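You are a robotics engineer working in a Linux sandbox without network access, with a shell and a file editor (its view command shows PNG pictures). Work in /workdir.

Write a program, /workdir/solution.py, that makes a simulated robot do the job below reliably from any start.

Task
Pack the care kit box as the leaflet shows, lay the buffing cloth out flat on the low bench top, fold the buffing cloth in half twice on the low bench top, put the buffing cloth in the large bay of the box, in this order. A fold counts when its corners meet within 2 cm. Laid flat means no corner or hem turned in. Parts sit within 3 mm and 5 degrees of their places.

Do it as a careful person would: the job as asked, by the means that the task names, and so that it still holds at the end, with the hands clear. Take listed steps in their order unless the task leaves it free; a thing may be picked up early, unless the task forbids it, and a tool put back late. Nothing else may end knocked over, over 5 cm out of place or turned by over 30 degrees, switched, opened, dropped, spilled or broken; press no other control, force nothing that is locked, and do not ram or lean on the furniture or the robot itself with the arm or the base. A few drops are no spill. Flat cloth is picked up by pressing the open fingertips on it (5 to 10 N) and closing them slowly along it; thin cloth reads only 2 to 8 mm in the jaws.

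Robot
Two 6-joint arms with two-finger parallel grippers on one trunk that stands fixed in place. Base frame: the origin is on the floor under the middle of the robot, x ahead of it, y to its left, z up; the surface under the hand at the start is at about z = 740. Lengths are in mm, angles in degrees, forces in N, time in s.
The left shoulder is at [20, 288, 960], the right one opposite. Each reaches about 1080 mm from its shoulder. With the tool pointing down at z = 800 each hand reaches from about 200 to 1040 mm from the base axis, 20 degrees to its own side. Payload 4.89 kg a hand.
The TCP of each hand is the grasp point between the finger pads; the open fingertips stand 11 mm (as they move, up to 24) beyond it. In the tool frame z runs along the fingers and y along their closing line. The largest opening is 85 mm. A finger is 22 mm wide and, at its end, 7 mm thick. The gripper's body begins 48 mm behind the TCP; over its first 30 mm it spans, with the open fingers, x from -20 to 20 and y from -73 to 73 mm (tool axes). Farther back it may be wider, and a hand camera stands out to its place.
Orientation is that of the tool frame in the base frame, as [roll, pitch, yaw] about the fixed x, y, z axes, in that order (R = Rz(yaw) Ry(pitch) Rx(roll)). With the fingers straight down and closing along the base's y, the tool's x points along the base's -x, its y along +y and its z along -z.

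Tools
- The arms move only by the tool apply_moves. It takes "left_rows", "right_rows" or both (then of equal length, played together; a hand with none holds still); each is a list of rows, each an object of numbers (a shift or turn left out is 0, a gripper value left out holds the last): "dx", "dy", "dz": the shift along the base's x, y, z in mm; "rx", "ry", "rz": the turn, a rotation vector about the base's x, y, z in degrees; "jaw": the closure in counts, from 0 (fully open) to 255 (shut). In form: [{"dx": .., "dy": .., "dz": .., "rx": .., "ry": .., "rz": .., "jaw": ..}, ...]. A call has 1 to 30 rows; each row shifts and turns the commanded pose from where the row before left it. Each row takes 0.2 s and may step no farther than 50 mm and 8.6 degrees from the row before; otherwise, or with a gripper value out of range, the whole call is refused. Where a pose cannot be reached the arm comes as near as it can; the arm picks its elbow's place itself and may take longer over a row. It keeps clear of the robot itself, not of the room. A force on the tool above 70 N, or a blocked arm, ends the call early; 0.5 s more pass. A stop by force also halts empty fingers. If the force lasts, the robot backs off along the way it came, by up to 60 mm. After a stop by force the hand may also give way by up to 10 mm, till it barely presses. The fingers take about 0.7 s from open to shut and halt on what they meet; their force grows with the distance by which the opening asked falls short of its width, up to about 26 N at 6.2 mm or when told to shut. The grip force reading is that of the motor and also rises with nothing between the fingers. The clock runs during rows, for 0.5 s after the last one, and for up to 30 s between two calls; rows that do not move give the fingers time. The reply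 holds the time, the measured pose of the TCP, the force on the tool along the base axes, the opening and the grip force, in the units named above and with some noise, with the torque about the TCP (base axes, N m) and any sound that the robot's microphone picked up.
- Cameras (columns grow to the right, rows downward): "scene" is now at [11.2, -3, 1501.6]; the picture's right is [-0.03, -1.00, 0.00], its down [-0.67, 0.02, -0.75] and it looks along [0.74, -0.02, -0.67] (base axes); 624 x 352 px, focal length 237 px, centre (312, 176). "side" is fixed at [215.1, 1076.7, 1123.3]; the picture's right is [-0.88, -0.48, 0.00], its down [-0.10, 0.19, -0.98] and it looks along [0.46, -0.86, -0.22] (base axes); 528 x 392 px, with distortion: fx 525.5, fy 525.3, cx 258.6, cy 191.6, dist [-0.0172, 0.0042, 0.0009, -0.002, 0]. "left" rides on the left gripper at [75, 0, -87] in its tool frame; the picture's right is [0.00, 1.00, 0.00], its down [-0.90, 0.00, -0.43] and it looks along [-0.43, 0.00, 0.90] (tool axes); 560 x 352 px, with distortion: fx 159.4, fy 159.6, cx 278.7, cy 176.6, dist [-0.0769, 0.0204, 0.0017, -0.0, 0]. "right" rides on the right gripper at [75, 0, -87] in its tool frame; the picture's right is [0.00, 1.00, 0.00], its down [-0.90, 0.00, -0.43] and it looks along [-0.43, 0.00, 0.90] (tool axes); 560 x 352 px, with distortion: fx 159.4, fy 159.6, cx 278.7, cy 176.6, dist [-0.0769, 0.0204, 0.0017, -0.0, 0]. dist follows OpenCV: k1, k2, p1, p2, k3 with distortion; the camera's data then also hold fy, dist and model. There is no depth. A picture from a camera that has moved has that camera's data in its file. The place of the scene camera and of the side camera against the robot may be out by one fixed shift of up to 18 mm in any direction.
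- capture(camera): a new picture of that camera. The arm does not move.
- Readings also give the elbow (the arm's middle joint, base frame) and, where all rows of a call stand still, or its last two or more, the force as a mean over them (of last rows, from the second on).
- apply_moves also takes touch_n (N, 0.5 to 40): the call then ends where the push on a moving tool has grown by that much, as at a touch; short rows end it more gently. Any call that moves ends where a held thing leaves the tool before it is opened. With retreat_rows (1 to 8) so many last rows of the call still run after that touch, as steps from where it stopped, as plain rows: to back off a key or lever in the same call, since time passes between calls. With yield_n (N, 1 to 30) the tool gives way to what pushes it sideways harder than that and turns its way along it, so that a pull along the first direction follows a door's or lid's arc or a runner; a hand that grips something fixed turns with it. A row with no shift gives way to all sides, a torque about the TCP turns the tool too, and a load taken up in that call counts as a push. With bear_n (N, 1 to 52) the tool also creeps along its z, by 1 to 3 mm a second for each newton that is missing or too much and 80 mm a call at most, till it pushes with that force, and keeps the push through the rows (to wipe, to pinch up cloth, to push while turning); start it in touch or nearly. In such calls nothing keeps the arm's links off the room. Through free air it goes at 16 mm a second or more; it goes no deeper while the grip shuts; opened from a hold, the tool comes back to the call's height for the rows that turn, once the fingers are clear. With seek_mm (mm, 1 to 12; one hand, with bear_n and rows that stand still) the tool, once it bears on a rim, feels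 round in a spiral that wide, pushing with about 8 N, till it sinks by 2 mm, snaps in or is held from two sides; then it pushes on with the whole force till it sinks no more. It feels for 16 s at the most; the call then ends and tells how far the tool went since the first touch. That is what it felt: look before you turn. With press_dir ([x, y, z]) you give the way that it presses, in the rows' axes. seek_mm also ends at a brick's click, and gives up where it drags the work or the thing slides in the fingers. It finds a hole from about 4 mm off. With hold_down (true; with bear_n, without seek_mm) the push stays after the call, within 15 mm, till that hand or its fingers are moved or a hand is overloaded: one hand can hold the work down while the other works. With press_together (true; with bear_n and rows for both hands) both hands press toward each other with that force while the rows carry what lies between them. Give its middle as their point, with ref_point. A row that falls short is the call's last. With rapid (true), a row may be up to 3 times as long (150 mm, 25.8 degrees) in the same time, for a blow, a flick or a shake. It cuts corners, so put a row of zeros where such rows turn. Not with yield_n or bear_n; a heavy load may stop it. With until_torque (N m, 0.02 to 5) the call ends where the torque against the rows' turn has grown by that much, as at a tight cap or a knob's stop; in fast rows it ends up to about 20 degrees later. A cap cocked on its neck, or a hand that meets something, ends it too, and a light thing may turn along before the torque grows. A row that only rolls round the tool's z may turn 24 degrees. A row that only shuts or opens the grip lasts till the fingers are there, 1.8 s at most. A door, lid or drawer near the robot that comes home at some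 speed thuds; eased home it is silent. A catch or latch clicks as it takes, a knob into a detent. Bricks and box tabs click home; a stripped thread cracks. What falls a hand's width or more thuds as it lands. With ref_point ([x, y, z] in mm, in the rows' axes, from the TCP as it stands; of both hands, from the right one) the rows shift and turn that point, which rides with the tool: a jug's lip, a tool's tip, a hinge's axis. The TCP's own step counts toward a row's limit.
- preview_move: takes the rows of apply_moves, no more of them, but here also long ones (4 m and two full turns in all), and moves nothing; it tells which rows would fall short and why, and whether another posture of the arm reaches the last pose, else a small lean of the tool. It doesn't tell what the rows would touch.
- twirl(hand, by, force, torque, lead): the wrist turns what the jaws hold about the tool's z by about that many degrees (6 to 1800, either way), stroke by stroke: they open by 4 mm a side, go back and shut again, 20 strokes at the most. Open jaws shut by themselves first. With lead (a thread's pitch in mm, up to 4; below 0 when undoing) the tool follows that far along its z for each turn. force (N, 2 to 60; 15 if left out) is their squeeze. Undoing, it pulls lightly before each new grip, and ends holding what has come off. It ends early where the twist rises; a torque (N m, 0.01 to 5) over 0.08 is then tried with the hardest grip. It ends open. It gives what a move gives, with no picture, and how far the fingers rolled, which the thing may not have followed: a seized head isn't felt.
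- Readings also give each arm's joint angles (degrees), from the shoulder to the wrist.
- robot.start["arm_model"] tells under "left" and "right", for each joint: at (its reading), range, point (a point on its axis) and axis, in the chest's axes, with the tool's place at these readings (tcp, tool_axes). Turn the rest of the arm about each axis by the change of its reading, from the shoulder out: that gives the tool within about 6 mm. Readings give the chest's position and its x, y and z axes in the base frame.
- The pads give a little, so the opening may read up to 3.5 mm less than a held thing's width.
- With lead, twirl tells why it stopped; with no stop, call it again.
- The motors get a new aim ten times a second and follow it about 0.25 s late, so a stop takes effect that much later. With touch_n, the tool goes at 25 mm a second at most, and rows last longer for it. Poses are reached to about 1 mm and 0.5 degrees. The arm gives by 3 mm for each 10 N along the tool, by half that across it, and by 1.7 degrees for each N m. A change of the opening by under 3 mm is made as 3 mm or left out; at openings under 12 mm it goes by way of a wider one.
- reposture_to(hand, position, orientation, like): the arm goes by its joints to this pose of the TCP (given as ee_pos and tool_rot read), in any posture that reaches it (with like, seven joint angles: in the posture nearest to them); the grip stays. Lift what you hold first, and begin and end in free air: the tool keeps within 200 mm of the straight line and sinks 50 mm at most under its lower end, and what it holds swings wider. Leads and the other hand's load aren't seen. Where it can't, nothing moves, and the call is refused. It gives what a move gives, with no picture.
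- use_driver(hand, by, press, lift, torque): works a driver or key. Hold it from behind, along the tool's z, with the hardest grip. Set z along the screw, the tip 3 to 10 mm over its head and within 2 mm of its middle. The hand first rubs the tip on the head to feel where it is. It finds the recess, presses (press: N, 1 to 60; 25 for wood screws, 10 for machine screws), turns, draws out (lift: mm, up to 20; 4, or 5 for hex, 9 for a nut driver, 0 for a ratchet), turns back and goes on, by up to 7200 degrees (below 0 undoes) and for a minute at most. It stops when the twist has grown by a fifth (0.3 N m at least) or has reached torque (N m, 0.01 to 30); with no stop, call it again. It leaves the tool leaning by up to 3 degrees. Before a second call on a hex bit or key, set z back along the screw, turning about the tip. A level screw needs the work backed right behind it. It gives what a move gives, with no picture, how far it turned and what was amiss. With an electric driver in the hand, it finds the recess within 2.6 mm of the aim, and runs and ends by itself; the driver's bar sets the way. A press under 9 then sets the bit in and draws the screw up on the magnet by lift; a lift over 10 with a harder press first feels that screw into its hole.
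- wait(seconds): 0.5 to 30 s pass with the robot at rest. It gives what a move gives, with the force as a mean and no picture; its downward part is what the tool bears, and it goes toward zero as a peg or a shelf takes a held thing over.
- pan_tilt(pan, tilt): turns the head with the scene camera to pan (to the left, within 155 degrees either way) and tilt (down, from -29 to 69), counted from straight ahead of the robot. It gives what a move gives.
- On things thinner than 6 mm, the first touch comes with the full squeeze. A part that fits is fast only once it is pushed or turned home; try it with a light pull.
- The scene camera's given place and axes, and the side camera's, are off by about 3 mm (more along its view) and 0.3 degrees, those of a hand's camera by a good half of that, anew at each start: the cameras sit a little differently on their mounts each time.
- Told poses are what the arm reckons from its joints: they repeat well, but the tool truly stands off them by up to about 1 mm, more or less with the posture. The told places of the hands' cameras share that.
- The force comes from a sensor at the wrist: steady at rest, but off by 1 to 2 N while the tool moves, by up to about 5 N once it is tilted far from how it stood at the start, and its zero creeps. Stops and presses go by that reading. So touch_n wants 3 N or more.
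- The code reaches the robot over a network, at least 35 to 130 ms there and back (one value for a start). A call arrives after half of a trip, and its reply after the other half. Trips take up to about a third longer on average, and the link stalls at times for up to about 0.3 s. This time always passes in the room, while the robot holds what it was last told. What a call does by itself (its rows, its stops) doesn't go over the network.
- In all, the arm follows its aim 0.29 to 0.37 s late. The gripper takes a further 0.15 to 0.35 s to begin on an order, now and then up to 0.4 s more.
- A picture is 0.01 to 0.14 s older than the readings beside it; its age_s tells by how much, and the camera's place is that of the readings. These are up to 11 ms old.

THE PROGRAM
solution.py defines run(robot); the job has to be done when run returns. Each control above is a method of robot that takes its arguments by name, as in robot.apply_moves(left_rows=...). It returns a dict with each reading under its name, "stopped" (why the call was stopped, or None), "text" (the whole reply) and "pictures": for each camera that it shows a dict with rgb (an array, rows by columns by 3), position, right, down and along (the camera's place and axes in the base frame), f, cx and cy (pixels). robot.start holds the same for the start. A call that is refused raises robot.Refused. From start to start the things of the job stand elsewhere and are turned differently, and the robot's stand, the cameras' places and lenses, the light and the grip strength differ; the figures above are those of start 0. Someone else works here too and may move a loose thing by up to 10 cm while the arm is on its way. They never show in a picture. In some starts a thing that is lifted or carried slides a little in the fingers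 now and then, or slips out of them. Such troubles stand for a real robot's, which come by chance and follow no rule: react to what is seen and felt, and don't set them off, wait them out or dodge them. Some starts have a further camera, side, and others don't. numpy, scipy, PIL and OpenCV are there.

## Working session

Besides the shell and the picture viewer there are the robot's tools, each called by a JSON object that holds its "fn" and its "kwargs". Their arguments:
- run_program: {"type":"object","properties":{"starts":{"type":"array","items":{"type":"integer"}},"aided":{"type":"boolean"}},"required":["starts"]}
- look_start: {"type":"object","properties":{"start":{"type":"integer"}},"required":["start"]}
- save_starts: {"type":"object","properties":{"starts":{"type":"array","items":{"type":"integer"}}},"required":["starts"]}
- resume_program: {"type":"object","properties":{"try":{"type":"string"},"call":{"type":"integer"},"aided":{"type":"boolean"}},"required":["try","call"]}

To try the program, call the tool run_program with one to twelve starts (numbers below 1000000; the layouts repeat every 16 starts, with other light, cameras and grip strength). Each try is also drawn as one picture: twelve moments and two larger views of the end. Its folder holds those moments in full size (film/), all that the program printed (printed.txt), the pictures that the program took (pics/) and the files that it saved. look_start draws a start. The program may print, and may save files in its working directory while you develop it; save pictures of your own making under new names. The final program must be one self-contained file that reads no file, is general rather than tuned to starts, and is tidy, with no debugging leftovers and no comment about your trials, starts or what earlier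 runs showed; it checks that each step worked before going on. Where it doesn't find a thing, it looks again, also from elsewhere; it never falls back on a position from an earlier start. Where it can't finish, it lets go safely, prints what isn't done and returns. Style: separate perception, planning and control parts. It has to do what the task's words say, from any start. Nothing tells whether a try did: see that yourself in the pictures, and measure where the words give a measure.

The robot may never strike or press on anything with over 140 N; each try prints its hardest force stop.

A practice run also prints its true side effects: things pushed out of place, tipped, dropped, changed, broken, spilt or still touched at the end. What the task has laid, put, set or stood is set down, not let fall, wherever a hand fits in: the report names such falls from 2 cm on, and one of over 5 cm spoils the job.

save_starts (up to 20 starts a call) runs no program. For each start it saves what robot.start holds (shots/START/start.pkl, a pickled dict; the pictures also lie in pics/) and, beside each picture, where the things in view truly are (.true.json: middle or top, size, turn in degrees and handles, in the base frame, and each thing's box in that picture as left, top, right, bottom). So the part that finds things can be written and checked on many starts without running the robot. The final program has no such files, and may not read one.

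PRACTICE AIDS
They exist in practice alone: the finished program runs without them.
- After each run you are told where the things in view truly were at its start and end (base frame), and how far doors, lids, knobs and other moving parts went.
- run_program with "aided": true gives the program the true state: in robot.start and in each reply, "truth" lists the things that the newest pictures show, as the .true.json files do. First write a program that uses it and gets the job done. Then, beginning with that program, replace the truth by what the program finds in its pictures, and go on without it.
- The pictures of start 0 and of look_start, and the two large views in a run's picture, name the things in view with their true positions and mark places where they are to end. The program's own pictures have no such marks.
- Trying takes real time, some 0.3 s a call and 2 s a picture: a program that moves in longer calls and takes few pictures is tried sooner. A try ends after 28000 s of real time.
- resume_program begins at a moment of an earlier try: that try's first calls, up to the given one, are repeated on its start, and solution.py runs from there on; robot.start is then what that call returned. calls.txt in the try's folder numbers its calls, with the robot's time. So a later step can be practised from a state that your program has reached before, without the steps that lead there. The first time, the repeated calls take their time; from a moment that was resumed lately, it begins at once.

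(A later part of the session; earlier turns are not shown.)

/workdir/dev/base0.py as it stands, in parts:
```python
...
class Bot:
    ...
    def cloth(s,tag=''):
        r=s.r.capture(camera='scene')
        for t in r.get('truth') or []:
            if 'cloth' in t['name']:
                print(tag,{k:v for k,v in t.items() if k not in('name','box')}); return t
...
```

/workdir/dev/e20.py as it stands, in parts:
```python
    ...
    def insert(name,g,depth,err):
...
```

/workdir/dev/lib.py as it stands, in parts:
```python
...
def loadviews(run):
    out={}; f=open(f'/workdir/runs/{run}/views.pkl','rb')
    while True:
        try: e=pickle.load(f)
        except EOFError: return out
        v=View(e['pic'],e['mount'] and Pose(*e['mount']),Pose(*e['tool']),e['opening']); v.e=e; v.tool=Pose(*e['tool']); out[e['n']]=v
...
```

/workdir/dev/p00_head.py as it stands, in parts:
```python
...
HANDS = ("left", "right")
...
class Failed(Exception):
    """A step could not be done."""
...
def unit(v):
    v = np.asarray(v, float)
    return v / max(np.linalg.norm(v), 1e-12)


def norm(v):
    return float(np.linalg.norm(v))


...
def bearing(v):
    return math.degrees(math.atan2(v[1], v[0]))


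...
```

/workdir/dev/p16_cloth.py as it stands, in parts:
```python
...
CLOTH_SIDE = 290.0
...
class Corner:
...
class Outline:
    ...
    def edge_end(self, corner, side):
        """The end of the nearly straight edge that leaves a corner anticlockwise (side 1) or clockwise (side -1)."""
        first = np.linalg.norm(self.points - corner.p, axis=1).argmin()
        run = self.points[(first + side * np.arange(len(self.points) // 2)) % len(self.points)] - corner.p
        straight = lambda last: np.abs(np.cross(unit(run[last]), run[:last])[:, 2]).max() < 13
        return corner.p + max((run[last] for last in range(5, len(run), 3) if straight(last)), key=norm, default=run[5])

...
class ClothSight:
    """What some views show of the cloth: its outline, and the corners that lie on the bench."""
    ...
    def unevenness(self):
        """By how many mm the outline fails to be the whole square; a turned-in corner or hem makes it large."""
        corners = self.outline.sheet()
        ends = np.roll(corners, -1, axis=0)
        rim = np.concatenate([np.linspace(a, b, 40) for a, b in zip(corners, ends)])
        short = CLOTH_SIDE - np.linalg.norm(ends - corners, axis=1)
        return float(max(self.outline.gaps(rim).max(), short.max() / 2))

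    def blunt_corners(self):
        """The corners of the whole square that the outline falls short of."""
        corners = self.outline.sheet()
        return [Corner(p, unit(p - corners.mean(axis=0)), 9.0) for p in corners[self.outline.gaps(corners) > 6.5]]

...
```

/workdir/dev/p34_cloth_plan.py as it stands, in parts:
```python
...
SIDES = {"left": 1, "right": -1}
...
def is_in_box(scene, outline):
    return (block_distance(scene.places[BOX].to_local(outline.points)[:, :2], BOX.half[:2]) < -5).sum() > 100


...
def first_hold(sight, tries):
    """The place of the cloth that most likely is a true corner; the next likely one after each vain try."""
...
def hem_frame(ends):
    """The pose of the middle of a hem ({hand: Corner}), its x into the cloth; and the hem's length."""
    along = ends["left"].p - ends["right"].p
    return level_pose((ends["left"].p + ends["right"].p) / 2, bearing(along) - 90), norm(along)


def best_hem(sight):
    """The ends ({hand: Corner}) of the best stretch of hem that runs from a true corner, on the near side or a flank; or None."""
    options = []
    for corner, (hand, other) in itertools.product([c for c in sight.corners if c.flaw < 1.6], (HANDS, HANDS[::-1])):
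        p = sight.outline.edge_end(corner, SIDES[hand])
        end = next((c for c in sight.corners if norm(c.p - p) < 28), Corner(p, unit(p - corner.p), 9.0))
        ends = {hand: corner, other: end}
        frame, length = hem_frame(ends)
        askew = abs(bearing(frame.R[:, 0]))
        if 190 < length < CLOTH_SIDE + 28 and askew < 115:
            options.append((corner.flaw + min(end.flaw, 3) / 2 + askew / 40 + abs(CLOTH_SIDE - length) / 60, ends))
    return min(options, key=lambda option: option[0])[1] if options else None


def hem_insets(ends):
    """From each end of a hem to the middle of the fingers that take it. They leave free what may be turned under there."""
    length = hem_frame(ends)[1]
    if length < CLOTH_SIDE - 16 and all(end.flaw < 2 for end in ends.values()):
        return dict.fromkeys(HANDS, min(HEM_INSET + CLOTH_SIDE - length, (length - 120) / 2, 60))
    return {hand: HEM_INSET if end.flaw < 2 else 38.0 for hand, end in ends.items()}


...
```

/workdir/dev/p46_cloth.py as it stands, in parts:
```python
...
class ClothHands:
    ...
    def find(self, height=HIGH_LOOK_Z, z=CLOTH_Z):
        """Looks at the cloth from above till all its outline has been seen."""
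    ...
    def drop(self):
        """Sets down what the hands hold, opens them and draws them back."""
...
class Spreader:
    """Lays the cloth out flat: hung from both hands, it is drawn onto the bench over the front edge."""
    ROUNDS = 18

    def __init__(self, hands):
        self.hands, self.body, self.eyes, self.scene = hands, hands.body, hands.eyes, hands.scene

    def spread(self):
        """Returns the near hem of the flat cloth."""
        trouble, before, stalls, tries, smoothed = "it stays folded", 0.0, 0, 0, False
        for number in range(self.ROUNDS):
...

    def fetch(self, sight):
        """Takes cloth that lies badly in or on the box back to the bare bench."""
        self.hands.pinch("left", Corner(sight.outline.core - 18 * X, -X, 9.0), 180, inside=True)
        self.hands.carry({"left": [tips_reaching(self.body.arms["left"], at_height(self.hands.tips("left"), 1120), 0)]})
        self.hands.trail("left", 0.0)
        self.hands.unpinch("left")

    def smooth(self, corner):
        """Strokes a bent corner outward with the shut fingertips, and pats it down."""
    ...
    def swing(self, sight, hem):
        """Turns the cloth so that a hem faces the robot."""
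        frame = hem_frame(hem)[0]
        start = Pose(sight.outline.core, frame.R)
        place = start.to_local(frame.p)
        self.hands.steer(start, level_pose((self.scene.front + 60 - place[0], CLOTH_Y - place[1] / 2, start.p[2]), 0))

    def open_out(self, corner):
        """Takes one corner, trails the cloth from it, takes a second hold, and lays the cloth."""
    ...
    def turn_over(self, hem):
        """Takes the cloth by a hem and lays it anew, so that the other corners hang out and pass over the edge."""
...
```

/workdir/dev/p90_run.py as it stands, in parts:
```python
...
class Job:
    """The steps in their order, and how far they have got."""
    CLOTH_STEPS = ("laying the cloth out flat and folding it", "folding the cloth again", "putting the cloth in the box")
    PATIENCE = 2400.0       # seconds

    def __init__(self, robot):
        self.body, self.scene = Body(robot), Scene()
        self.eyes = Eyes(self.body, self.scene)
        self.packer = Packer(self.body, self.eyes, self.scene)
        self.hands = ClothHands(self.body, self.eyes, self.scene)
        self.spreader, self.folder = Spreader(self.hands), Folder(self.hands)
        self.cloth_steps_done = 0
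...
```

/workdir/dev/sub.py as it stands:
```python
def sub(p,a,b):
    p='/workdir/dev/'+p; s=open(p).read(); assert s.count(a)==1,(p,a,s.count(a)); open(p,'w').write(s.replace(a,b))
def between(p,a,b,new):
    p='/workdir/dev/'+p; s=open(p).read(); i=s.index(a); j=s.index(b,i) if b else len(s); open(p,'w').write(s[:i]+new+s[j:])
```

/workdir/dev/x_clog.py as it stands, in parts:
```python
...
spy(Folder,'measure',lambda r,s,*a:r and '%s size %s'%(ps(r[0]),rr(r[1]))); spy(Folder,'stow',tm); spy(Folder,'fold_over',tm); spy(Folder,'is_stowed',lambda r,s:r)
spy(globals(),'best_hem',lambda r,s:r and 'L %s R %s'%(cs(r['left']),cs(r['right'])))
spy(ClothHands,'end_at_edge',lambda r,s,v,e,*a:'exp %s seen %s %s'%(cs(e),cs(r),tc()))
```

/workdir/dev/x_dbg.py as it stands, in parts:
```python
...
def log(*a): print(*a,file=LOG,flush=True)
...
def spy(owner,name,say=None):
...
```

```bash
cd /workdir; cat > /tmp/ed.py <<'EOF'
from sub import *
between('p34_cloth_plan.py','def best_hem(sight):','def hem_insets(','''def best_hem(sight, facing=0.0):
    """The ends ({hand: Corner}) of the best stretch of hem that runs from a true corner, or None. It should be turned by
    facing from the near side. Once the cloth is mostly open it should be whole, or pleats across it would stay in."""
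    options, mostly_open = [], sight.openness() > 0.7
    for corner, (hand, other) in itertools.product([c for c in sight.corners if c.flaw < 1.6], (HANDS, HANDS[::-1])):
        p = sight.outline.edge_end(corner, SIDES[hand])
        end = next((c for c in sight.corners if norm(c.p - p) < 28), Corner(p, unit(p - corner.p), 9.0))
        ends = {hand: corner, other: end}
        frame, length = hem_frame(ends)
        askew, amiss = abs(bearing(frame.R[:, 0])), abs(CLOTH_SIDE - length)
        if 190 < length < CLOTH_SIDE + 28 and askew < 115:
            options.append((corner.flaw + min(end.flaw, 3) / 2 + abs(askew - facing) / 40 + amiss / 60 + mostly_open * max(amiss - 8, 0) / 4, ends))
    return min(options, key=lambda option: option[0])[1] if options else None


''')
between('p46_cloth.py','    ROUNDS = 18','    def fetch(self','''    ROUNDS = 30

    def __init__(self, hands):
        self.hands, self.body, self.eyes, self.scene = hands, hands.body, hands.eyes, hands.scene

    def spread(self):
        """Returns the near hem of the flat cloth."""
        trouble, last, before, stalls, tries = "it stays folded", None, 0.0, 0, 0
        for number in range(self.ROUNDS):
            try:
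                sight = self.hands.find()
                openness = sight.openness()
                whole = openness > 0.975
                stalled = last == "turn over" and not whole and openness < before + (0.02 if openness > 0.6 else 0.08)
                stalls += stalled * (1 if openness > 0.6 else 3)
                hem = best_hem(sight, 90 if stalled else 0)
                if is_in_box(self.scene, sight.outline):
                    last = "fetch"
                    self.fetch(sight)
                elif not hem or openness < 0.35 or stalls > 2:
                    last, stalls, tries = "open out", 0, tries + 1
                    self.open_out(first_hold(sight, max(tries - 2, 0)))
                elif abs(bearing(hem_frame(hem)[0].R[:, 0])) > 60:
                    last, stalls = "swing", stalls + (last == "swing")
                    self.swing(sight, hem)
                elif whole and sight.unevenness() < min(7.5 + number / 5, 11) and sight.outline.points[:, 0].min() > self.scene.front:
                    return hem
                elif whole and sight.blunt_corners() and last != "smooth":
                    last = "smooth"
                    for corner in sight.blunt_corners():
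                        self.smooth(corner)
                else:
                    last, before = "turn over", openness
                    self.turn_over(hem)
            except Failed as failure:
                trouble, last, stalls = failure, None, stalls + 1
                self.hands.drop()
        raise Failed(f"the cloth is not laid out flat ({trouble})")

''')
sub('p90_run.py','PATIENCE = 2400.0','PATIENCE = 3000.0')
sub('x_clog.py',"spy(globals(),'best_hem',lambda r,s:","spy(globals(),'best_hem',lambda r,s,*a:")
EOF
cd dev; python3 - < /tmp/ed.py; cd ..; cat > /tmp/a.py <<'EOF'
exec(open('/workdir/dev/lib.py').read())
import re
for run in ['047_start17','047_start23','039_start1','039_start2','044_start7','044_start12','042_start6','046_start8','047_start14']:
    V=loadviews(run); L=open(f'/workdir/runs/{run}/log.txt').read().split('\n'); ns=[]
    for l in L:
        if l.startswith('   view'): ns.append(int(l.split()[1]))
        elif l.startswith('find open'):
            k=[ns[-1]]
            for n in ns[-2::-1]:
                if k[0]-n<=3 and V[n].camera.p[2]>1020: k.insert(0,n)
                else: break
            f=V[k[0]].e['front']; S=ClothSight([V[n] for n in k],((f-70,-480),(f+500,480)))
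            if S.openness()>0.7:
                d=lambda h:'%4.0f len %.0f f%.1f,%.1f'%(bearing(hem_frame(h)[0].R[:,0]),hem_frame(h)[1],h['left'].flaw,h['right'].flaw) if h else None
                print(run,k,'%.2f'%S.openness(),'un %.1f'%S.unevenness(),'|',d(best_hem(S)),'|',d(best_hem(S,90)),len(S.blunt_corners()))
EOF
python3 /tmp/a.py
```

```text
047_start17 [370, 372] 0.91 un 13.5 |  -88 len 295 f0.8,0.3 |  -88 len 295 f0.8,0.3 0
047_start17 [398, 400] 0.91 un 15.5 |  -89 len 292 f0.2,0.4 |  -89 len 292 f0.2,0.4 0
047_start17 [426, 428] 0.92 un 15.9 |  -91 len 292 f0.3,0.2 |  -91 len 292 f0.3,0.2 0
047_start23 [442, 444] 0.78 un 40.6 |  -92 len 292 f0.4,0.4 |  -92 len 292 f0.4,0.4 0
047_start23 [470, 472] 0.81 un 31.5 |  -85 len 293 f0.2,0.2 |  -85 len 293 f0.2,0.2 0
047_start23 [498, 500] 0.81 un 33.0 |  -96 len 291 f0.3,0.3 |  -96 len 291 f0.3,0.3 0
039_start1 [83, 85] 0.75 un 37.8 |   70 len 281 f0.6,1.5 |   70 len 281 f0.6,1.5 1
039_start1 [107, 109] 0.90 un 17.4 |   90 len 292 f0.5,0.3 |   90 len 292 f0.5,0.3 1
039_start1 [131, 133] 0.91 un 16.3 |   90 len 294 f0.4,0.1 |   90 len 294 f0.4,0.1 0
039_start1 [155, 157] 0.92 un 15.1 |   90 len 292 f0.2,0.3 |   90 len 292 f0.2,0.3 0
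039_start1 [184, 186] 0.92 un 15.5 |   90 len 293 f0.4,0.2 |   90 len 293 f0.4,0.2 0
039_start2 [107, 109] 0.89 un 22.1 |  -88 len 290 f0.6,0.2 |  -88 len 290 f0.6,0.2 0
039_start2 [131, 133] 0.91 un 16.0 |   89 len 292 f0.5,0.3 |   89 len 292 f0.5,0.3 0
039_start2 [155, 157] 0.92 un 16.1 |   91 len 294 f0.2,0.3 |   91 len 294 f0.2,0.3 0
039_start2 [184, 186] 0.92 un 15.2 |   89 len 292 f0.5,0.3 |   89 len 292 f0.5,0.3 0
044_start7 [401, 403] 0.92 un 45.4 |  -10 len 292 f0.3,0.3 |   80 len 284 f0.3,1.3 1
044_start7 [429, 431] 1.00 un 15.9 |   92 len 292 f0.4,0.3 |   92 len 292 f0.4,0.3 1
044_start7 [457, 459] 1.01 un 13.4 |    0 len 292 f0.3,0.3 |   90 len 292 f0.3,0.3 1
044_start7 [485, 487] 1.01 un 13.2 |    0 len 279 f1.3,0.4 |   91 len 294 f0.4,0.4 1
044_start7 [503, 505] 0.99 un 14.5 |   90 len 289 f0.7,0.3 |   90 len 289 f0.7,0.3 1
044_start7 [531, 533] 1.01 un 7.3 |    0 len 293 f0.4,0.2 |   90 len 294 f0.2,0.4 1
044_start12 [367, 369] 0.84 un 24.6 |   89 len 289 f0.0,0.3 |   89 len 289 f0.0,0.3 2
044_start12 [376, 378, 380] 0.81 un 32.6 |   11 len 293 f0.3,0.3 |  -90 len 280 f0.3,0.3 2
044_start12 [406, 408] 1.01 un 5.6 |    0 len 290 f0.2,0.7 |  -89 len 291 f0.4,0.2 0
042_start6 [380, 382] 0.86 un 20.8 |   13 len 289 f0.3,0.2 |  -87 len 291 f0.4,0.3 2
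042_start6 [404, 406] 1.00 un 6.9 |   -0 len 293 f0.5,0.5 |   92 len 291 f0.5,0.2 1
042_start6 [522, 524] 0.98 un 9.4 |   14 len 292 f0.3,0.4 |  -78 len 291 f0.3,0.3 1
042_start6 [546, 548] 1.00 un 5.5 |    1 len 285 f0.2,0.5 |  -90 len 293 f0.4,0.2 0
046_start8 [386, 388] 0.83 un 28.8 |   14 len 294 f0.3,0.5 |  -90 len 295 f0.5,0.3 2
046_start8 [414, 416] 1.02 un 4.3 |    4 len 294 f0.5,0.7 |  -86 len 295 f0.4,0.5 0
047_start14 [369, 371] 0.79 un 43.9 |  -18 len 290 f0.2,0.5 |  -18 len 290 f0.2,0.5 1
047_start14 [397, 399] 1.00 un 6.7 |   -0 len 296 f0.5,1.2 |  -91 len 287 f0.5,0.5 1
```

```bash
cd /workdir; ls; ls dev; wc -l dev/p*.py
```

```text
dev
dev_bak_1540
dev_bak_1955
log.txt
pics
runs
shots
solution.py
start0
base0.py
bench.sh
brief.sh
build.sh
c1.py
c2.py
c3.py
c4.py
c5.py
cbrief.sh
cshow.py
e1.py
e10.py
e11.py
e12.py
e13.py
e14.py
e15.py
e16.py
e17.py
e18.py
e19.py
e2.py
e20.py
e21.py
e3.py
e4.py
e5.py
e6.py
e7.py
e8.py
e9.py
last.sh
lib.py
m1.py
mock.py
mont.py
p00_head.py
p05_shapes.py
p10_view.py
p12_find.py
p14_fit.py
p16_cloth.py
p20_scene.py
p30_kin.py
p32_plan.py
p34_cloth_plan.py
p40_ctl.py
p42_eyes.py
p44_pack.py
p46_cloth.py
p90_run.py
pshow.py
sub.py
sum.sh
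t_bench.py
t_box.py
t_cal.py
t_cal0.py
t_find.py
t_plan.py
t_seq.py
top.py
truth.py
v_drape.py
vshow.py
x_clog.py
x_cloth.py
x_cloth2.py
x_dbg.py
x_short.py
x_tc.py
x_util.py
   110 dev/p00_head.py
   177 dev/p05_shapes.py
    95 dev/p10_view.py
   218 dev/p12_find.py
   102 dev/p14_fit.py
   166 dev/p16_cloth.py
   151 dev/p20_scene.py
    51 dev/p30_kin.py
   273 dev/p32_plan.py
   178 dev/p34_cloth_plan.py
   140 dev/p40_ctl.py
   116 dev/p42_eyes.py
   258 dev/p44_pack.py
   379 dev/p46_cloth.py
    99 dev/p90_run.py
    11 dev/pshow.py
  2524 total
```

```bash
cd /workdir; cat dev/p46_cloth.py
```

```text
# ======================================================================================
# Control: handling the cloth
# ======================================================================================
PRESS_DOWN = [0, 0, -1]
HIGH_LOOK_Z = 1075.0


class ClothHands:
    """What the hands can do with the cloth."""

    def __init__(self, body, eyes, scene):
        self.body, self.eyes, self.scene = body, eyes, scene

    def find(self, height=HIGH_LOOK_Z, z=CLOTH_Z):
        """Looks at the cloth from above till all its outline has been seen."""
        front = self.scene.front
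        near = self.scene.cloth.mean(axis=0) if len(self.scene.cloth) else vec(front + 200, CLOTH_Y - 100, 0)
        hand, other = HANDS if near[1] > 60 else HANDS[::-1]
        self.eyes.park(other)
        region = (front - 70, -480), (front + 500, 480)
        look = lambda p, shift: self.eyes.look(hand, at_height(p + shift, height), at_height(p, BENCH_Z), yaws=(0, 30, -30))
        views = [look(near, side * (height - BENCH_Z) / 5 * Y) for side in (-1, 1)]
        for elsewhere in (vec(0, -220, 0), vec(0, 220, 0), vec(160, 0, 0), vec(-100, 0, 0)):
            outline = Outline(views, region, z)
            if outline and outline.sure.all():
                break
            views.append(look(outline.points[~outline.sure].mean(axis=0) if outline else near + elsewhere, 0 * Y))
        sight = ClothSight(views, region, z)
        if not sight.outline:
            raise Failed("the cloth wasn't found")
        self.scene.cloth = at_height(sight.outline.middle, BENCH_Z)[None]
        return sight

    def look_again(self, hand, corner, reach=25.0):
        """A corner as the hand's camera shows it from close by, or None."""
        return Outline([self.eyes.view(hand)], around(corner.p, 90), corner.p[2]).corner_near(corner, reach)

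    def pinch(self, hand, corner, later, inside=False):
        """Pinches up the cloth at a corner that is later to point along this bearing; returns the Pinch."""
        arm = self.body.arms[hand]
        pinch = plan_pinch(arm, corner, later)
        if pinch is None:
            raise Failed("the cloth is out of reach")
        self.eyes.travel(hand, tips_reaching(arm, at_height(corner.p, CLEAR_Z - 24), pinch.yaw), jaw=85)
        self.body.move(hand, pinch.tool.raised(65))
        outline = Outline([self.eyes.view(hand)], around(corner.p, 90))
        if not outline or outline.gaps([corner.p])[0] > 25 and not inside:
            raise Failed("the cloth has moved")
        seen = outline.corner_near(corner, 25)
        if seen:
            pinch = Pinch(pinch.tool.shifted(seen.p - corner.p), pinch.yaw, pinch.out)
        self.body.move(hand, pinch.tool.raised(50 if inside else 22), jaw=PINCH_OPENING)
        self.body.touch(hand, pinch.tool.raised(-10), 4)
        closing = [{"jaw": jaw_counts(opening)} for opening in np.linspace(PINCH_OPENING, 12, 5)[1:]]
        self.body.send({hand: closing + [{"jaw": 255}, {}]}, bear_n=6, press_dir=PRESS_DOWN)
        self.body.move(hand, self.body.pose(hand).raised(20), step=15)
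        if not self.has_cloth(hand):
            raise Failed("the cloth is not in the fingers")
        return pinch

    def tips(self, hand):
        return self.body.pose(hand).to_world(fingertip(0) * Z)

    def has_cloth(self, hand):
        return 0.15 < self.body.opening(hand) < 12 and self.body.squeeze(hand) > 1

    def carry(self, paths, step=30.0):
        """Moves hands that hold the cloth; they have to keep it."""
        self.body.go(paths, step=step)
        if not all(self.has_cloth(hand) for hand in paths):
            raise Failed("the cloth slipped from the fingers")

    def unpinch(self, hand):
        """Sets the pinched cloth on the bench and spreads its pleat by opening the fingers on it."""
        self.body.touch(hand, self.body.plumb(hand, 40), 3)
        opening = [{"jaw": jaw_counts(opening)} for opening in np.linspace(0, PINCH_OPENING, 5)[1:]]
        self.body.send({hand: opening + [{}]}, bear_n=3, press_dir=PRESS_DOWN)
        self.lift_off([hand])

    def set_hem(self, margins):
        """Lets go of a hem that is held just over the bench, and pats down its corners, which keep some bend."""
        corners = {hand: self.tips(hand) + margins[hand] + 2 * X for hand in HANDS}
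        self.body.send({hand: [{"jaw": jaw_counts(48)}, {}, {}] for hand in HANDS})
        self.body.go({hand: [self.body.pose(hand).backed(30)] for hand in HANDS}, step=15)
        toe, paths = toe_for(corners.values()) * 1.5, {hand: [] for hand in HANDS}
        for hand, (inset, z) in itertools.product(HANDS, ((22, 42), (22, 42), (21, 0), (21, 12), (8, 14), (8, 0), (8, 75))):
            tool = reachable_hem_tool(self.body.arms[hand], at_height(corners[hand] - inset * vec(1, SIDES[hand], 0), CLOTH_Z + z), 90, SIDES[hand], toe)
            paths[hand].append(resting(tool).raised(-0.5))
        self.body.go({hand: path[:2] for hand, path in paths.items()}, jaw=0)
        self.body.go({hand: path[2:] for hand, path in paths.items()}, step=7)

    def lift_off(self, hands):
        self.body.go({hand: [self.body.pose(hand).raised(70)] for hand in hands}, step=20)

    def slide(self, frames, presses, opening=0.0, force=4.0):
        """Presses the fingertips on the cloth and slides it along the bench (see slide_paths)."""
        paths = slide_paths(self.body.arms, frames, presses, self.scene.front)
        for hand in HANDS:
            if hand not in paths:
                self.eyes.park(hand)
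        for hand in sorted(paths, key=lambda hand: self.body.is_at(hand, PARKED[hand])):
            path = paths[hand] = [tool.backed(fingertip(opening) - fingertip(0)) for tool in paths[hand]]
            above = at_height(path[0].to_world(fingertip(opening) * Z), CLEAR_Z - 40)
            self.eyes.travel(hand, tips_reaching(self.body.arms[hand], above, presses[hand][1] + bearing(frames[0].R[:, 0])), jaw=opening)
        self.body.go({hand: [path[0].raised(25)] for hand, path in paths.items()})
        for hand, path in paths.items():
            self.body.touch(hand, path[0].raised(-10), 3)
            path[:] = [tool.raised(self.body.aims[hand].p[2] - path[0].p[2]) for tool in path]
        self.body.follow(paths, step=14, bear_n=force, press_dir=PRESS_DOWN)
        self.lift_off(list(paths))
        self.scene.cloth = (frames[-1] @ frames[0].inverse()).to_world(self.scene.cloth)

    def steer(self, *frames):
        """Slides and turns the cloth as a whole, with the right hand's open fingertips on either side of a point."""
        first, last = (bearing(frames[i].R[:, 0]) for i in (0, -1))
        self.slide(frames, {"right": (np.zeros(3), wrap(first - last) / 2 - first)}, opening=85, force=5)

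    def draw_to_edge(self, ends, insets):
        """Drags the cloth by the ends of a hem till that stands out over the front edge; returns them there."""
        hem, length = hem_frame(ends)
        goal = level_pose((self.scene.front - OVERHANG, CLOTH_Y, CLOTH_Z), 0)
        aside = {hand: SIDES[hand] * max(length / 2 - insets[hand] - 12, 72) for hand in HANDS}
        self.slide([hem, goal], {hand: (vec(max(40, self.scene.front + 20 - end.p[0]), aside[hand], 0), 0.0) for hand, end in ends.items()})
        return {hand: self.end_at_edge(self.eyes.view(hand), end, SIDES[hand] * insets[hand]) for hand, end in sheet_ends(goal, (0, length)).items()}

    def end_at_edge(self, view, expected, inset, overhang=OVERHANG):
        """The end of a hem that has been drawn over the front edge, and is to be gripped inset to the right of it."""
        outline = Outline([view], around(expected.p, 110), CLOTH_Z - 4)
        y = (outline.corner_near(expected, 25) or expected).p[1]
        hem = outline.points[np.abs(outline.points[:, 1] - y + inset) < 8, 0]
        if not len(hem) or not -10 < self.scene.front - hem.min() - overhang < 13:
            raise Failed("the cloth's hem is not at the edge")
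        return Corner(vec(hem.min(), y, CLOTH_Z), expected.out, expected.flaw)

    def grip_hem(self, places, toe=0.0, opening=45.0, z=BENCH_Z - 1, overhang=OVERHANG):
        """Takes the hem that stands out over the front edge. Places are {hand: (y, the camera's side)}."""
        x = self.scene.front - 1 - toe / 6
        stages = [(x - overhang - 29, 860, 60), (x - overhang - 31, 800, 45), (x - overhang - 21, z + 12, HEM_PITCH + 3)]
        self.body.go({h: [hem_tool((sx, y, sz), pitch, 0, side, toe) for sx, sz, pitch in stages] for h, (y, side) in places.items()}, jaw=opening)
        self.body.go({h: [hem_tool((x, y, z), HEM_PITCH, 0, side, toe)] for h, (y, side) in places.items()}, step=15)
        self.body.send({hand: [{"jaw": 255}, {}] for hand in places})
        for hand in places:
            if self.body.opening(hand) > 6:         # cloth stands on edge between the pads: draw it straight and take it anew
                self.body.send({hand: [{"dx": -3, "dz": 2}, {}, {"jaw": jaw_counts(20)}, {"dx": 3, "dz": -2}, {}]})
                self.body.set_jaw(hand, 0)
        if not all(self.has_cloth(hand) for hand in places):
            raise Failed("the hem is not in the fingers")
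        return {hand: vec(x, y, z) for hand, (y, _) in places.items()}

    def grip_ends(self, ends, insets):
        """Takes such a hem beside its ends ({hand: Corner}). Returns the places of the fingertips, the margins from
        these to the corners once the hem points away from the robot, and the hands' toe."""
        places = {hand: end.p[1] - SIDES[hand] * insets[hand] for hand, end in ends.items()}
        toe = toe_for(places.values())
        tips = self.grip_hem({hand: (y, SIDES[hand]) for hand, y in places.items()}, toe)
        return tips, {hand: (tips[hand] - ends[hand].p) * (1, -1, 0) for hand in HANDS}, toe

    def trail(self, hand, yaw):
        """Lets the cloth hang from one hand and trails it down along the bench."""
        start, tips = bearing(-self.body.pose(hand).R[:, 0]), self.tips(hand)
        way = lambda along, z: vec(self.scene.front + 140, CLOTH_Y - 25 + SIDES[hand] * along, z)
        stages = [(at_height(tips, max(tips[2], 860)), start), (way(30, 1130), start), (way(-120, 1140), yaw), (way(-170, 1135), yaw),
                  (way(-110, 1080), yaw), (way(170, BENCH_Z + 55), yaw), (way(195, BENCH_Z + 35), yaw)]
        self.carry({hand: [tips_reaching(self.body.arms[hand], p, yaw) for p, yaw in stages]})
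        self.scene.cloth = way(0, BENCH_Z)[None]

    def drop(self):
        """Sets down what the hands hold, opens them and draws them back."""
        holding = [hand for hand in HANDS if self.has_cloth(hand)]
        for hand in HANDS:
            now = self.body.pose(hand)
            if hand not in holding[-1:]:
                self.body.set_jaw(hand, PINCH_OPENING)
                self.body.follow({hand: [now.backed(40), Pose(at_height(now.backed(40).p, max(now.p[2], CLEAR_Z)), now.R)]})
                self.body.follow({hand: [PARKED[hand]]})
            else:
                holding = [hand]
        for hand in holding:
            with contextlib.suppress(Failed):
                if self.body.pose(hand).p[2] > BENCH_Z + 75:
                    self.trail(hand, 0.0)
            self.unpinch(hand)


class Spreader:
    """Lays the cloth out flat: hung from both hands, it is drawn onto the bench over the front edge."""
    ROUNDS = 30

    def __init__(self, hands):
        self.hands, self.body, self.eyes, self.scene = hands, hands.body, hands.eyes, hands.scene

    def spread(self):
        """Returns the near hem of the flat cloth."""
        trouble, last, before, stalls, tries = "it stays folded", None, 0.0, 0, 0
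        for number in range(self.ROUNDS):
            try:
                sight = self.hands.find()
                openness = sight.openness()
                whole = openness > 0.975
                stalled = last == "turn over" and not whole and openness < before + (0.02 if openness > 0.6 else 0.08)
                stalls += stalled * (1 if openness > 0.6 else 3)
                hem = best_hem(sight, 90 if stalled else 0)
                if is_in_box(self.scene, sight.outline):
                    last = "fetch"
                    self.fetch(sight)
                elif not hem or openness < 0.35 or stalls > 2:
                    last, stalls, tries = "open out", 0, tries + 1
                    self.open_out(first_hold(sight, max(tries - 2, 0)))
                elif abs(bearing(hem_frame(hem)[0].R[:, 0])) > 60:
                    last, stalls = "swing", stalls + (last == "swing")
                    self.swing(sight, hem)
                elif whole and sight.unevenness() < min(7.5 + number / 5, 11) and sight.outline.points[:, 0].min() > self.scene.front:
                    return hem
                elif whole and sight.blunt_corners() and last != "smooth":
                    last = "smooth"
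                    for corner in sight.blunt_corners():
                        self.smooth(corner)
                else:
                    last, before = "turn over", openness
                    self.turn_over(hem)
            except Failed as failure:
                trouble, last, stalls = failure, None, stalls + 1
                self.hands.drop()
        raise Failed(f"the cloth is not laid out flat ({trouble})")

    def fetch(self, sight):
        """Takes cloth that lies badly in or on the box back to the bare bench."""
        self.hands.pinch("left", Corner(sight.outline.core - 18 * X, -X, 9.0), 180, inside=True)
        self.hands.carry({"left": [tips_reaching(self.body.arms["left"], at_height(self.hands.tips("left"), 1120), 0)]})
        self.hands.trail("left", 0.0)
        self.hands.unpinch("left")

    def smooth(self, corner):
        """Strokes a bent corner outward with the shut fingertips, and pats it down."""
        hand, other = HANDS if corner.p[1] > CLOTH_Y else HANDS[::-1]
        frame = level_pose(at_height(corner.p, CLOTH_Z), bearing(corner.out))
        strokes = [p for end in ((-12, 26), (-12, -26), (12, 0)) for p in ((-68, 0, 28), (-68, 0, 2.5), (*end, 2.5), (*end, 28))]
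        points = frame.to_world([(-68, 0, CLEAR_Z - 24 - CLOTH_Z), *strokes, (-14, 0, 28), (-14, 0, -0.5), (-14, 0, 70)])
        above, *path = (resting(tips_reaching(self.body.arms[hand], p, 0)) for p in points)
        self.eyes.park(other)
        self.eyes.travel(hand, above, jaw=0)
        self.body.move(hand, path[0])
        self.body.move(hand, *path[1:], step=12)

    def swing(self, sight, hem):
        """Turns the cloth so that a hem faces the robot."""
        frame = hem_frame(hem)[0]
        start = Pose(sight.outline.core, frame.R)
        place = start.to_local(frame.p)
        self.hands.steer(start, level_pose((self.scene.front + 60 - place[0], CLOTH_Y - place[1] / 2, start.p[2]), 0))

    def open_out(self, corner):
        """Takes one corner, trails the cloth from it, takes a second hold, and lays the cloth."""
        if plan_pinch(self.body.arms["right"], corner, -90) is None:
            start = level_pose(corner.p - 45 * corner.out, 0)
            goal = start.shifted(130 * unit(vec(self.scene.front + 100, CLOTH_Y, start.p[2]) - start.p))
            self.hands.slide([start, goal], {"right": (np.zeros(3), 0.0)})
            return
        right = self.hands.pinch("right", corner, -90)
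        self.hands.trail("right", right.yaw_for(-90))
        held = self.hands.tips("right")
        middle = at_height(held + 250 * Y, BENCH_Z)
        outline = Outline([self.eyes.look("left", at_height(middle, 1040), middle, yaws=(0, 30, -30))], around(middle, 220))
        if not outline:
            raise Failed("the trailing cloth is out of sight")
        second = second_hold(outline, held)
        swing = 90 - bearing(second.p - held)
        left = self.hands.pinch("left", second, bearing(second.out) + swing)
        yaws = {"left": left.yaw + swing, "right": right.yaw_for(swing - 80)}
        self.lay(lambda hand, p, _: tips_reaching(self.body.arms[hand], p, yaws[hand]), CLOTH_Y - 25, 100, 25, stretch=80)
        for hand in HANDS:
            self.hands.unpinch(hand)

    def turn_over(self, hem):
        """Takes the cloth by a hem and lays it anew, so that the other corners hang out and pass over the edge."""
        insets = hem_insets(hem)
        tips, margins, toe = self.hands.grip_ends(self.hands.draw_to_edge(hem, insets), insets)
        tool_at = lambda hand, p, pitch: reachable_hem_tool(self.body.arms[hand], p, pitch, SIDES[hand], toe)
        self.hands.carry({h: [tool_at(h, tips[h] + 16 * Z, HEM_PITCH), tool_at(h, tips[h] + vec(30, 0, 60), 35)] for h in HANDS}, step=20)
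        self.lay(tool_at, CLOTH_Y, norm(tips["left"] - tips["right"]) / 2, OVERHANG)
        self.hands.set_hem(margins)

    def lay(self, tool_at, y, half, depth, stretch=0.0):
        """Lets the cloth hang from both hands, which hold it depth from its hem, and draws it onto the bench."""
        front = self.scene.front
        both = lambda *stages: {h: [tool_at(h, vec(front + x, y + SIDES[h] * half, z), pitch) for x, z, pitch in stages] for h in HANDS}
        self.hands.carry(both((110, 900, 60), (60, 1045, 75)))
        if stretch:
            self.body.follow({hand: [self.body.aims[hand].shifted(SIDES[hand] * stretch * Y)] for hand in HANDS}, step=5, touch_n=3)
            half = norm(self.hands.tips("left") - self.hands.tips("right")) / 2 - 5
        end = CLOTH_SIDE - depth + 22
        self.hands.carry(both((-30, 1040, 75), (-30, 900, 75), (70, 800, 78), (end - 50, 770, 82), (end, 750, 86)))
        self.scene.cloth = vec(front + 160, CLOTH_Y, BENCH_Z)[None]


class Folder:
    """Folds the flat cloth twice, each time by a hem that stands out over the front edge, and lays it in the box."""
    ARC = ((0, 755, HEM_PITCH), (39, 790, 30), (108, 850, 55), (152, 845, 70), (224, 772, 84))     # the fingertips' x, z and pitch
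    INSETS = dict.fromkeys(HANDS, HEM_INSET)
    DEPTH = 32.0        # the packet is gripped this far in from its corner
    TOE = 8.0           # the hand that holds it leans away from the rack
    # the fingertips' way along the bay's diagonal, with their height and pitch; and the places to pat, along and across it
    LAYING = ((185, 205, 60), (135, 180, 60), (75, 160, 60), (25, 135, 60), (-13, 100, 62), (-37, 65, 65), (-51, 35, 68), (-58, 13, 71))
    PATS = ((-62, 0), (-84, 0), (0, -82), (0, 82))

    def __init__(self, hands):
        self.hands, self.body, self.eyes, self.scene = hands, hands.body, hands.eyes, hands.scene

    def measure(self, folds):
        """The pose and size of the cloth; None unless it lies on the bench as the neat rectangle that so many folds make."""
        sight = self.hands.find(1000, CLOTH_Z + 3)
        neat = sight.misfold(folds) < FOLD_LIMIT and not is_in_box(self.scene, sight.outline)
        return sheet_frame(sight.outline.sheet()) if neat else None

    def fold_over(self, ends, folds):
        """Grips the hem beside its ends ({hand: Corner}) and lays each on the corner across from it."""
        tips, margins, toe = self.hands.grip_ends(ends, self.INSETS)
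        tool_at = lambda hand, p, z, pitch: reachable_hem_tool(self.body.arms[hand], at_height(p, z), pitch, SIDES[hand], toe)
        self.hands.carry({h: [tool_at(h, tips[h] + x * X, z, pitch) for x, z, pitch in self.ARC] for h in HANDS}, step=20)
        targets = {}
        for hand in HANDS:
            expected = Corner(at_height(ends[hand].p + CLOTH_SIDE * X, CLOTH_Z + 1), heading(45 * SIDES[hand]), 0.0)
            targets[hand] = (self.hands.look_again(hand, expected, 35) or expected).p
        goals = landings(norm(tips["left"] - tips["right"]) - 1, margins, targets, folds)
        self.hands.carry({hand: [tool_at(hand, goals[hand], 751 + toe / 5, 86)] for hand in HANDS}, step=10)
        self.hands.set_hem(margins)
        self.scene.cloth = ((targets["left"] + targets["right"]) / 2 - FOLDED_SIDE / 2 * X)[None]

    def first_fold(self, hem):
        self.fold_over(self.hands.draw_to_edge(hem, self.INSETS), 1)

    def to_edge(self, sheet, size, y, overhang):
        """Turns folded cloth to point ahead and slides it till it stands out over the front edge; returns its pose and a view of it."""
        turned, goal = (level_pose((self.scene.front + x, y, sheet.p[2]), 0) for x in (norm(size) / 2 + 5, size[0] / 2 - overhang))
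        self.hands.steer(sheet, turned, goal)
        self.eyes.travel("right", tips_down((self.scene.front + 46 - overhang, y, BENCH_Z + 85), 0))
        return goal, self.eyes.view("right")

    def second_fold(self, strip, size):
        if size[0] < size[1]:
            strip, size = strip @ level_pose((0, 0, 0), 90), size[::-1]
        strip, view = self.to_edge(strip, size, CLOTH_Y, OVERHANG)
        self.fold_over({hand: self.hands.end_at_edge(view, end, SIDES[hand] * HEM_INSET) for hand, end in sheet_ends(strip, size).items()}, 2)

    def bay(self, yaw=0.0):
        """The pose of the middle of the large bay's floor, its x toward the right wall or turned left from there."""
        return self.scene.places[BOX] @ level_pose((0, LARGE_BAY_Y, BOX.half[2] - BOX.depth), 180 + yaw)

    def take_packet(self, packet, size):
        """Lifts the packet where the cloth's four corners lie on each other, so that they can't part."""
        packet, view = self.to_edge(packet @ level_pose((0, 0, 0), 135), vec(norm(size), 0), 0.0, self.DEPTH)
        corner = self.hands.end_at_edge(view, Corner(packet.to_world(-norm(size) / 2 * X), -X, 0.0), 0, self.DEPTH)
        self.eyes.park("right")
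        tip = self.hands.grip_hem({"left": (corner.p[1], 1)}, self.TOE, opening=58, z=BENCH_Z + 1, overhang=self.DEPTH)["left"]
        rise = ((0, 16, HEM_PITCH), (25, 70, 40), (90, 150, 55), (150, 215, 60))
        self.hands.carry({"left": [hem_tool(tip + vec(dx, 0, dz), pitch, 0, 1, self.TOE) for dx, dz, pitch in rise]}, step=25)

    def stow(self, packet, size):
        """Lays the packet in the large bay, drawing it in over the rim corner first."""
        over = lambda along, z, pitch, across=0: hem_tool(self.bay(45).to_world((along, across, z)), pitch, bearing(self.bay(45).R[:, 0]), 1, self.TOE)
        self.take_packet(packet, size)
        self.hands.carry({"left": [over(185, 230, 60), over(110, 240, 60)]}, step=25)
        view, box = self.eyes.view("left"), self.scene.places[BOX]
        view.clear &= ndimage.maximum_filter(greenness(view), 7) < 0.19
        if not (self.scene.refit_box([view], box) or self.scene.find_box([view], around(box.p, 130))):
            raise Failed("the box is out of sight")
        self.hands.carry({"left": [over(185, 235, 60)] + [over(*stage) for stage in self.LAYING]}, step=15)
        self.body.send({"left": [{"jaw": jaw_counts(28)}, {}, {}]})
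        self.body.move("left", self.body.pose("left").backed(self.DEPTH + 35), step=15)
        self.body.move("left", over(-60, 55, 90), jaw=0)
        self.body.move("left", *(over(along, z, 90, across) for along, across in self.PATS for z in (34, 5, 34)), over(0, 70, 90, 60), step=10)
        self.scene.cloth = self.bay().p[None]

    def is_stowed(self):
        """Whether the packet lies neatly within the large bay."""
        sight = self.hands.find(1000, self.bay().p[2] + 6)
        return sight.misfold(2) < FOLD_LIMIT and np.abs(self.bay().to_local(sight.outline.points)[:, :2]).max() < BOX.bay[0] / 2 + 4
```

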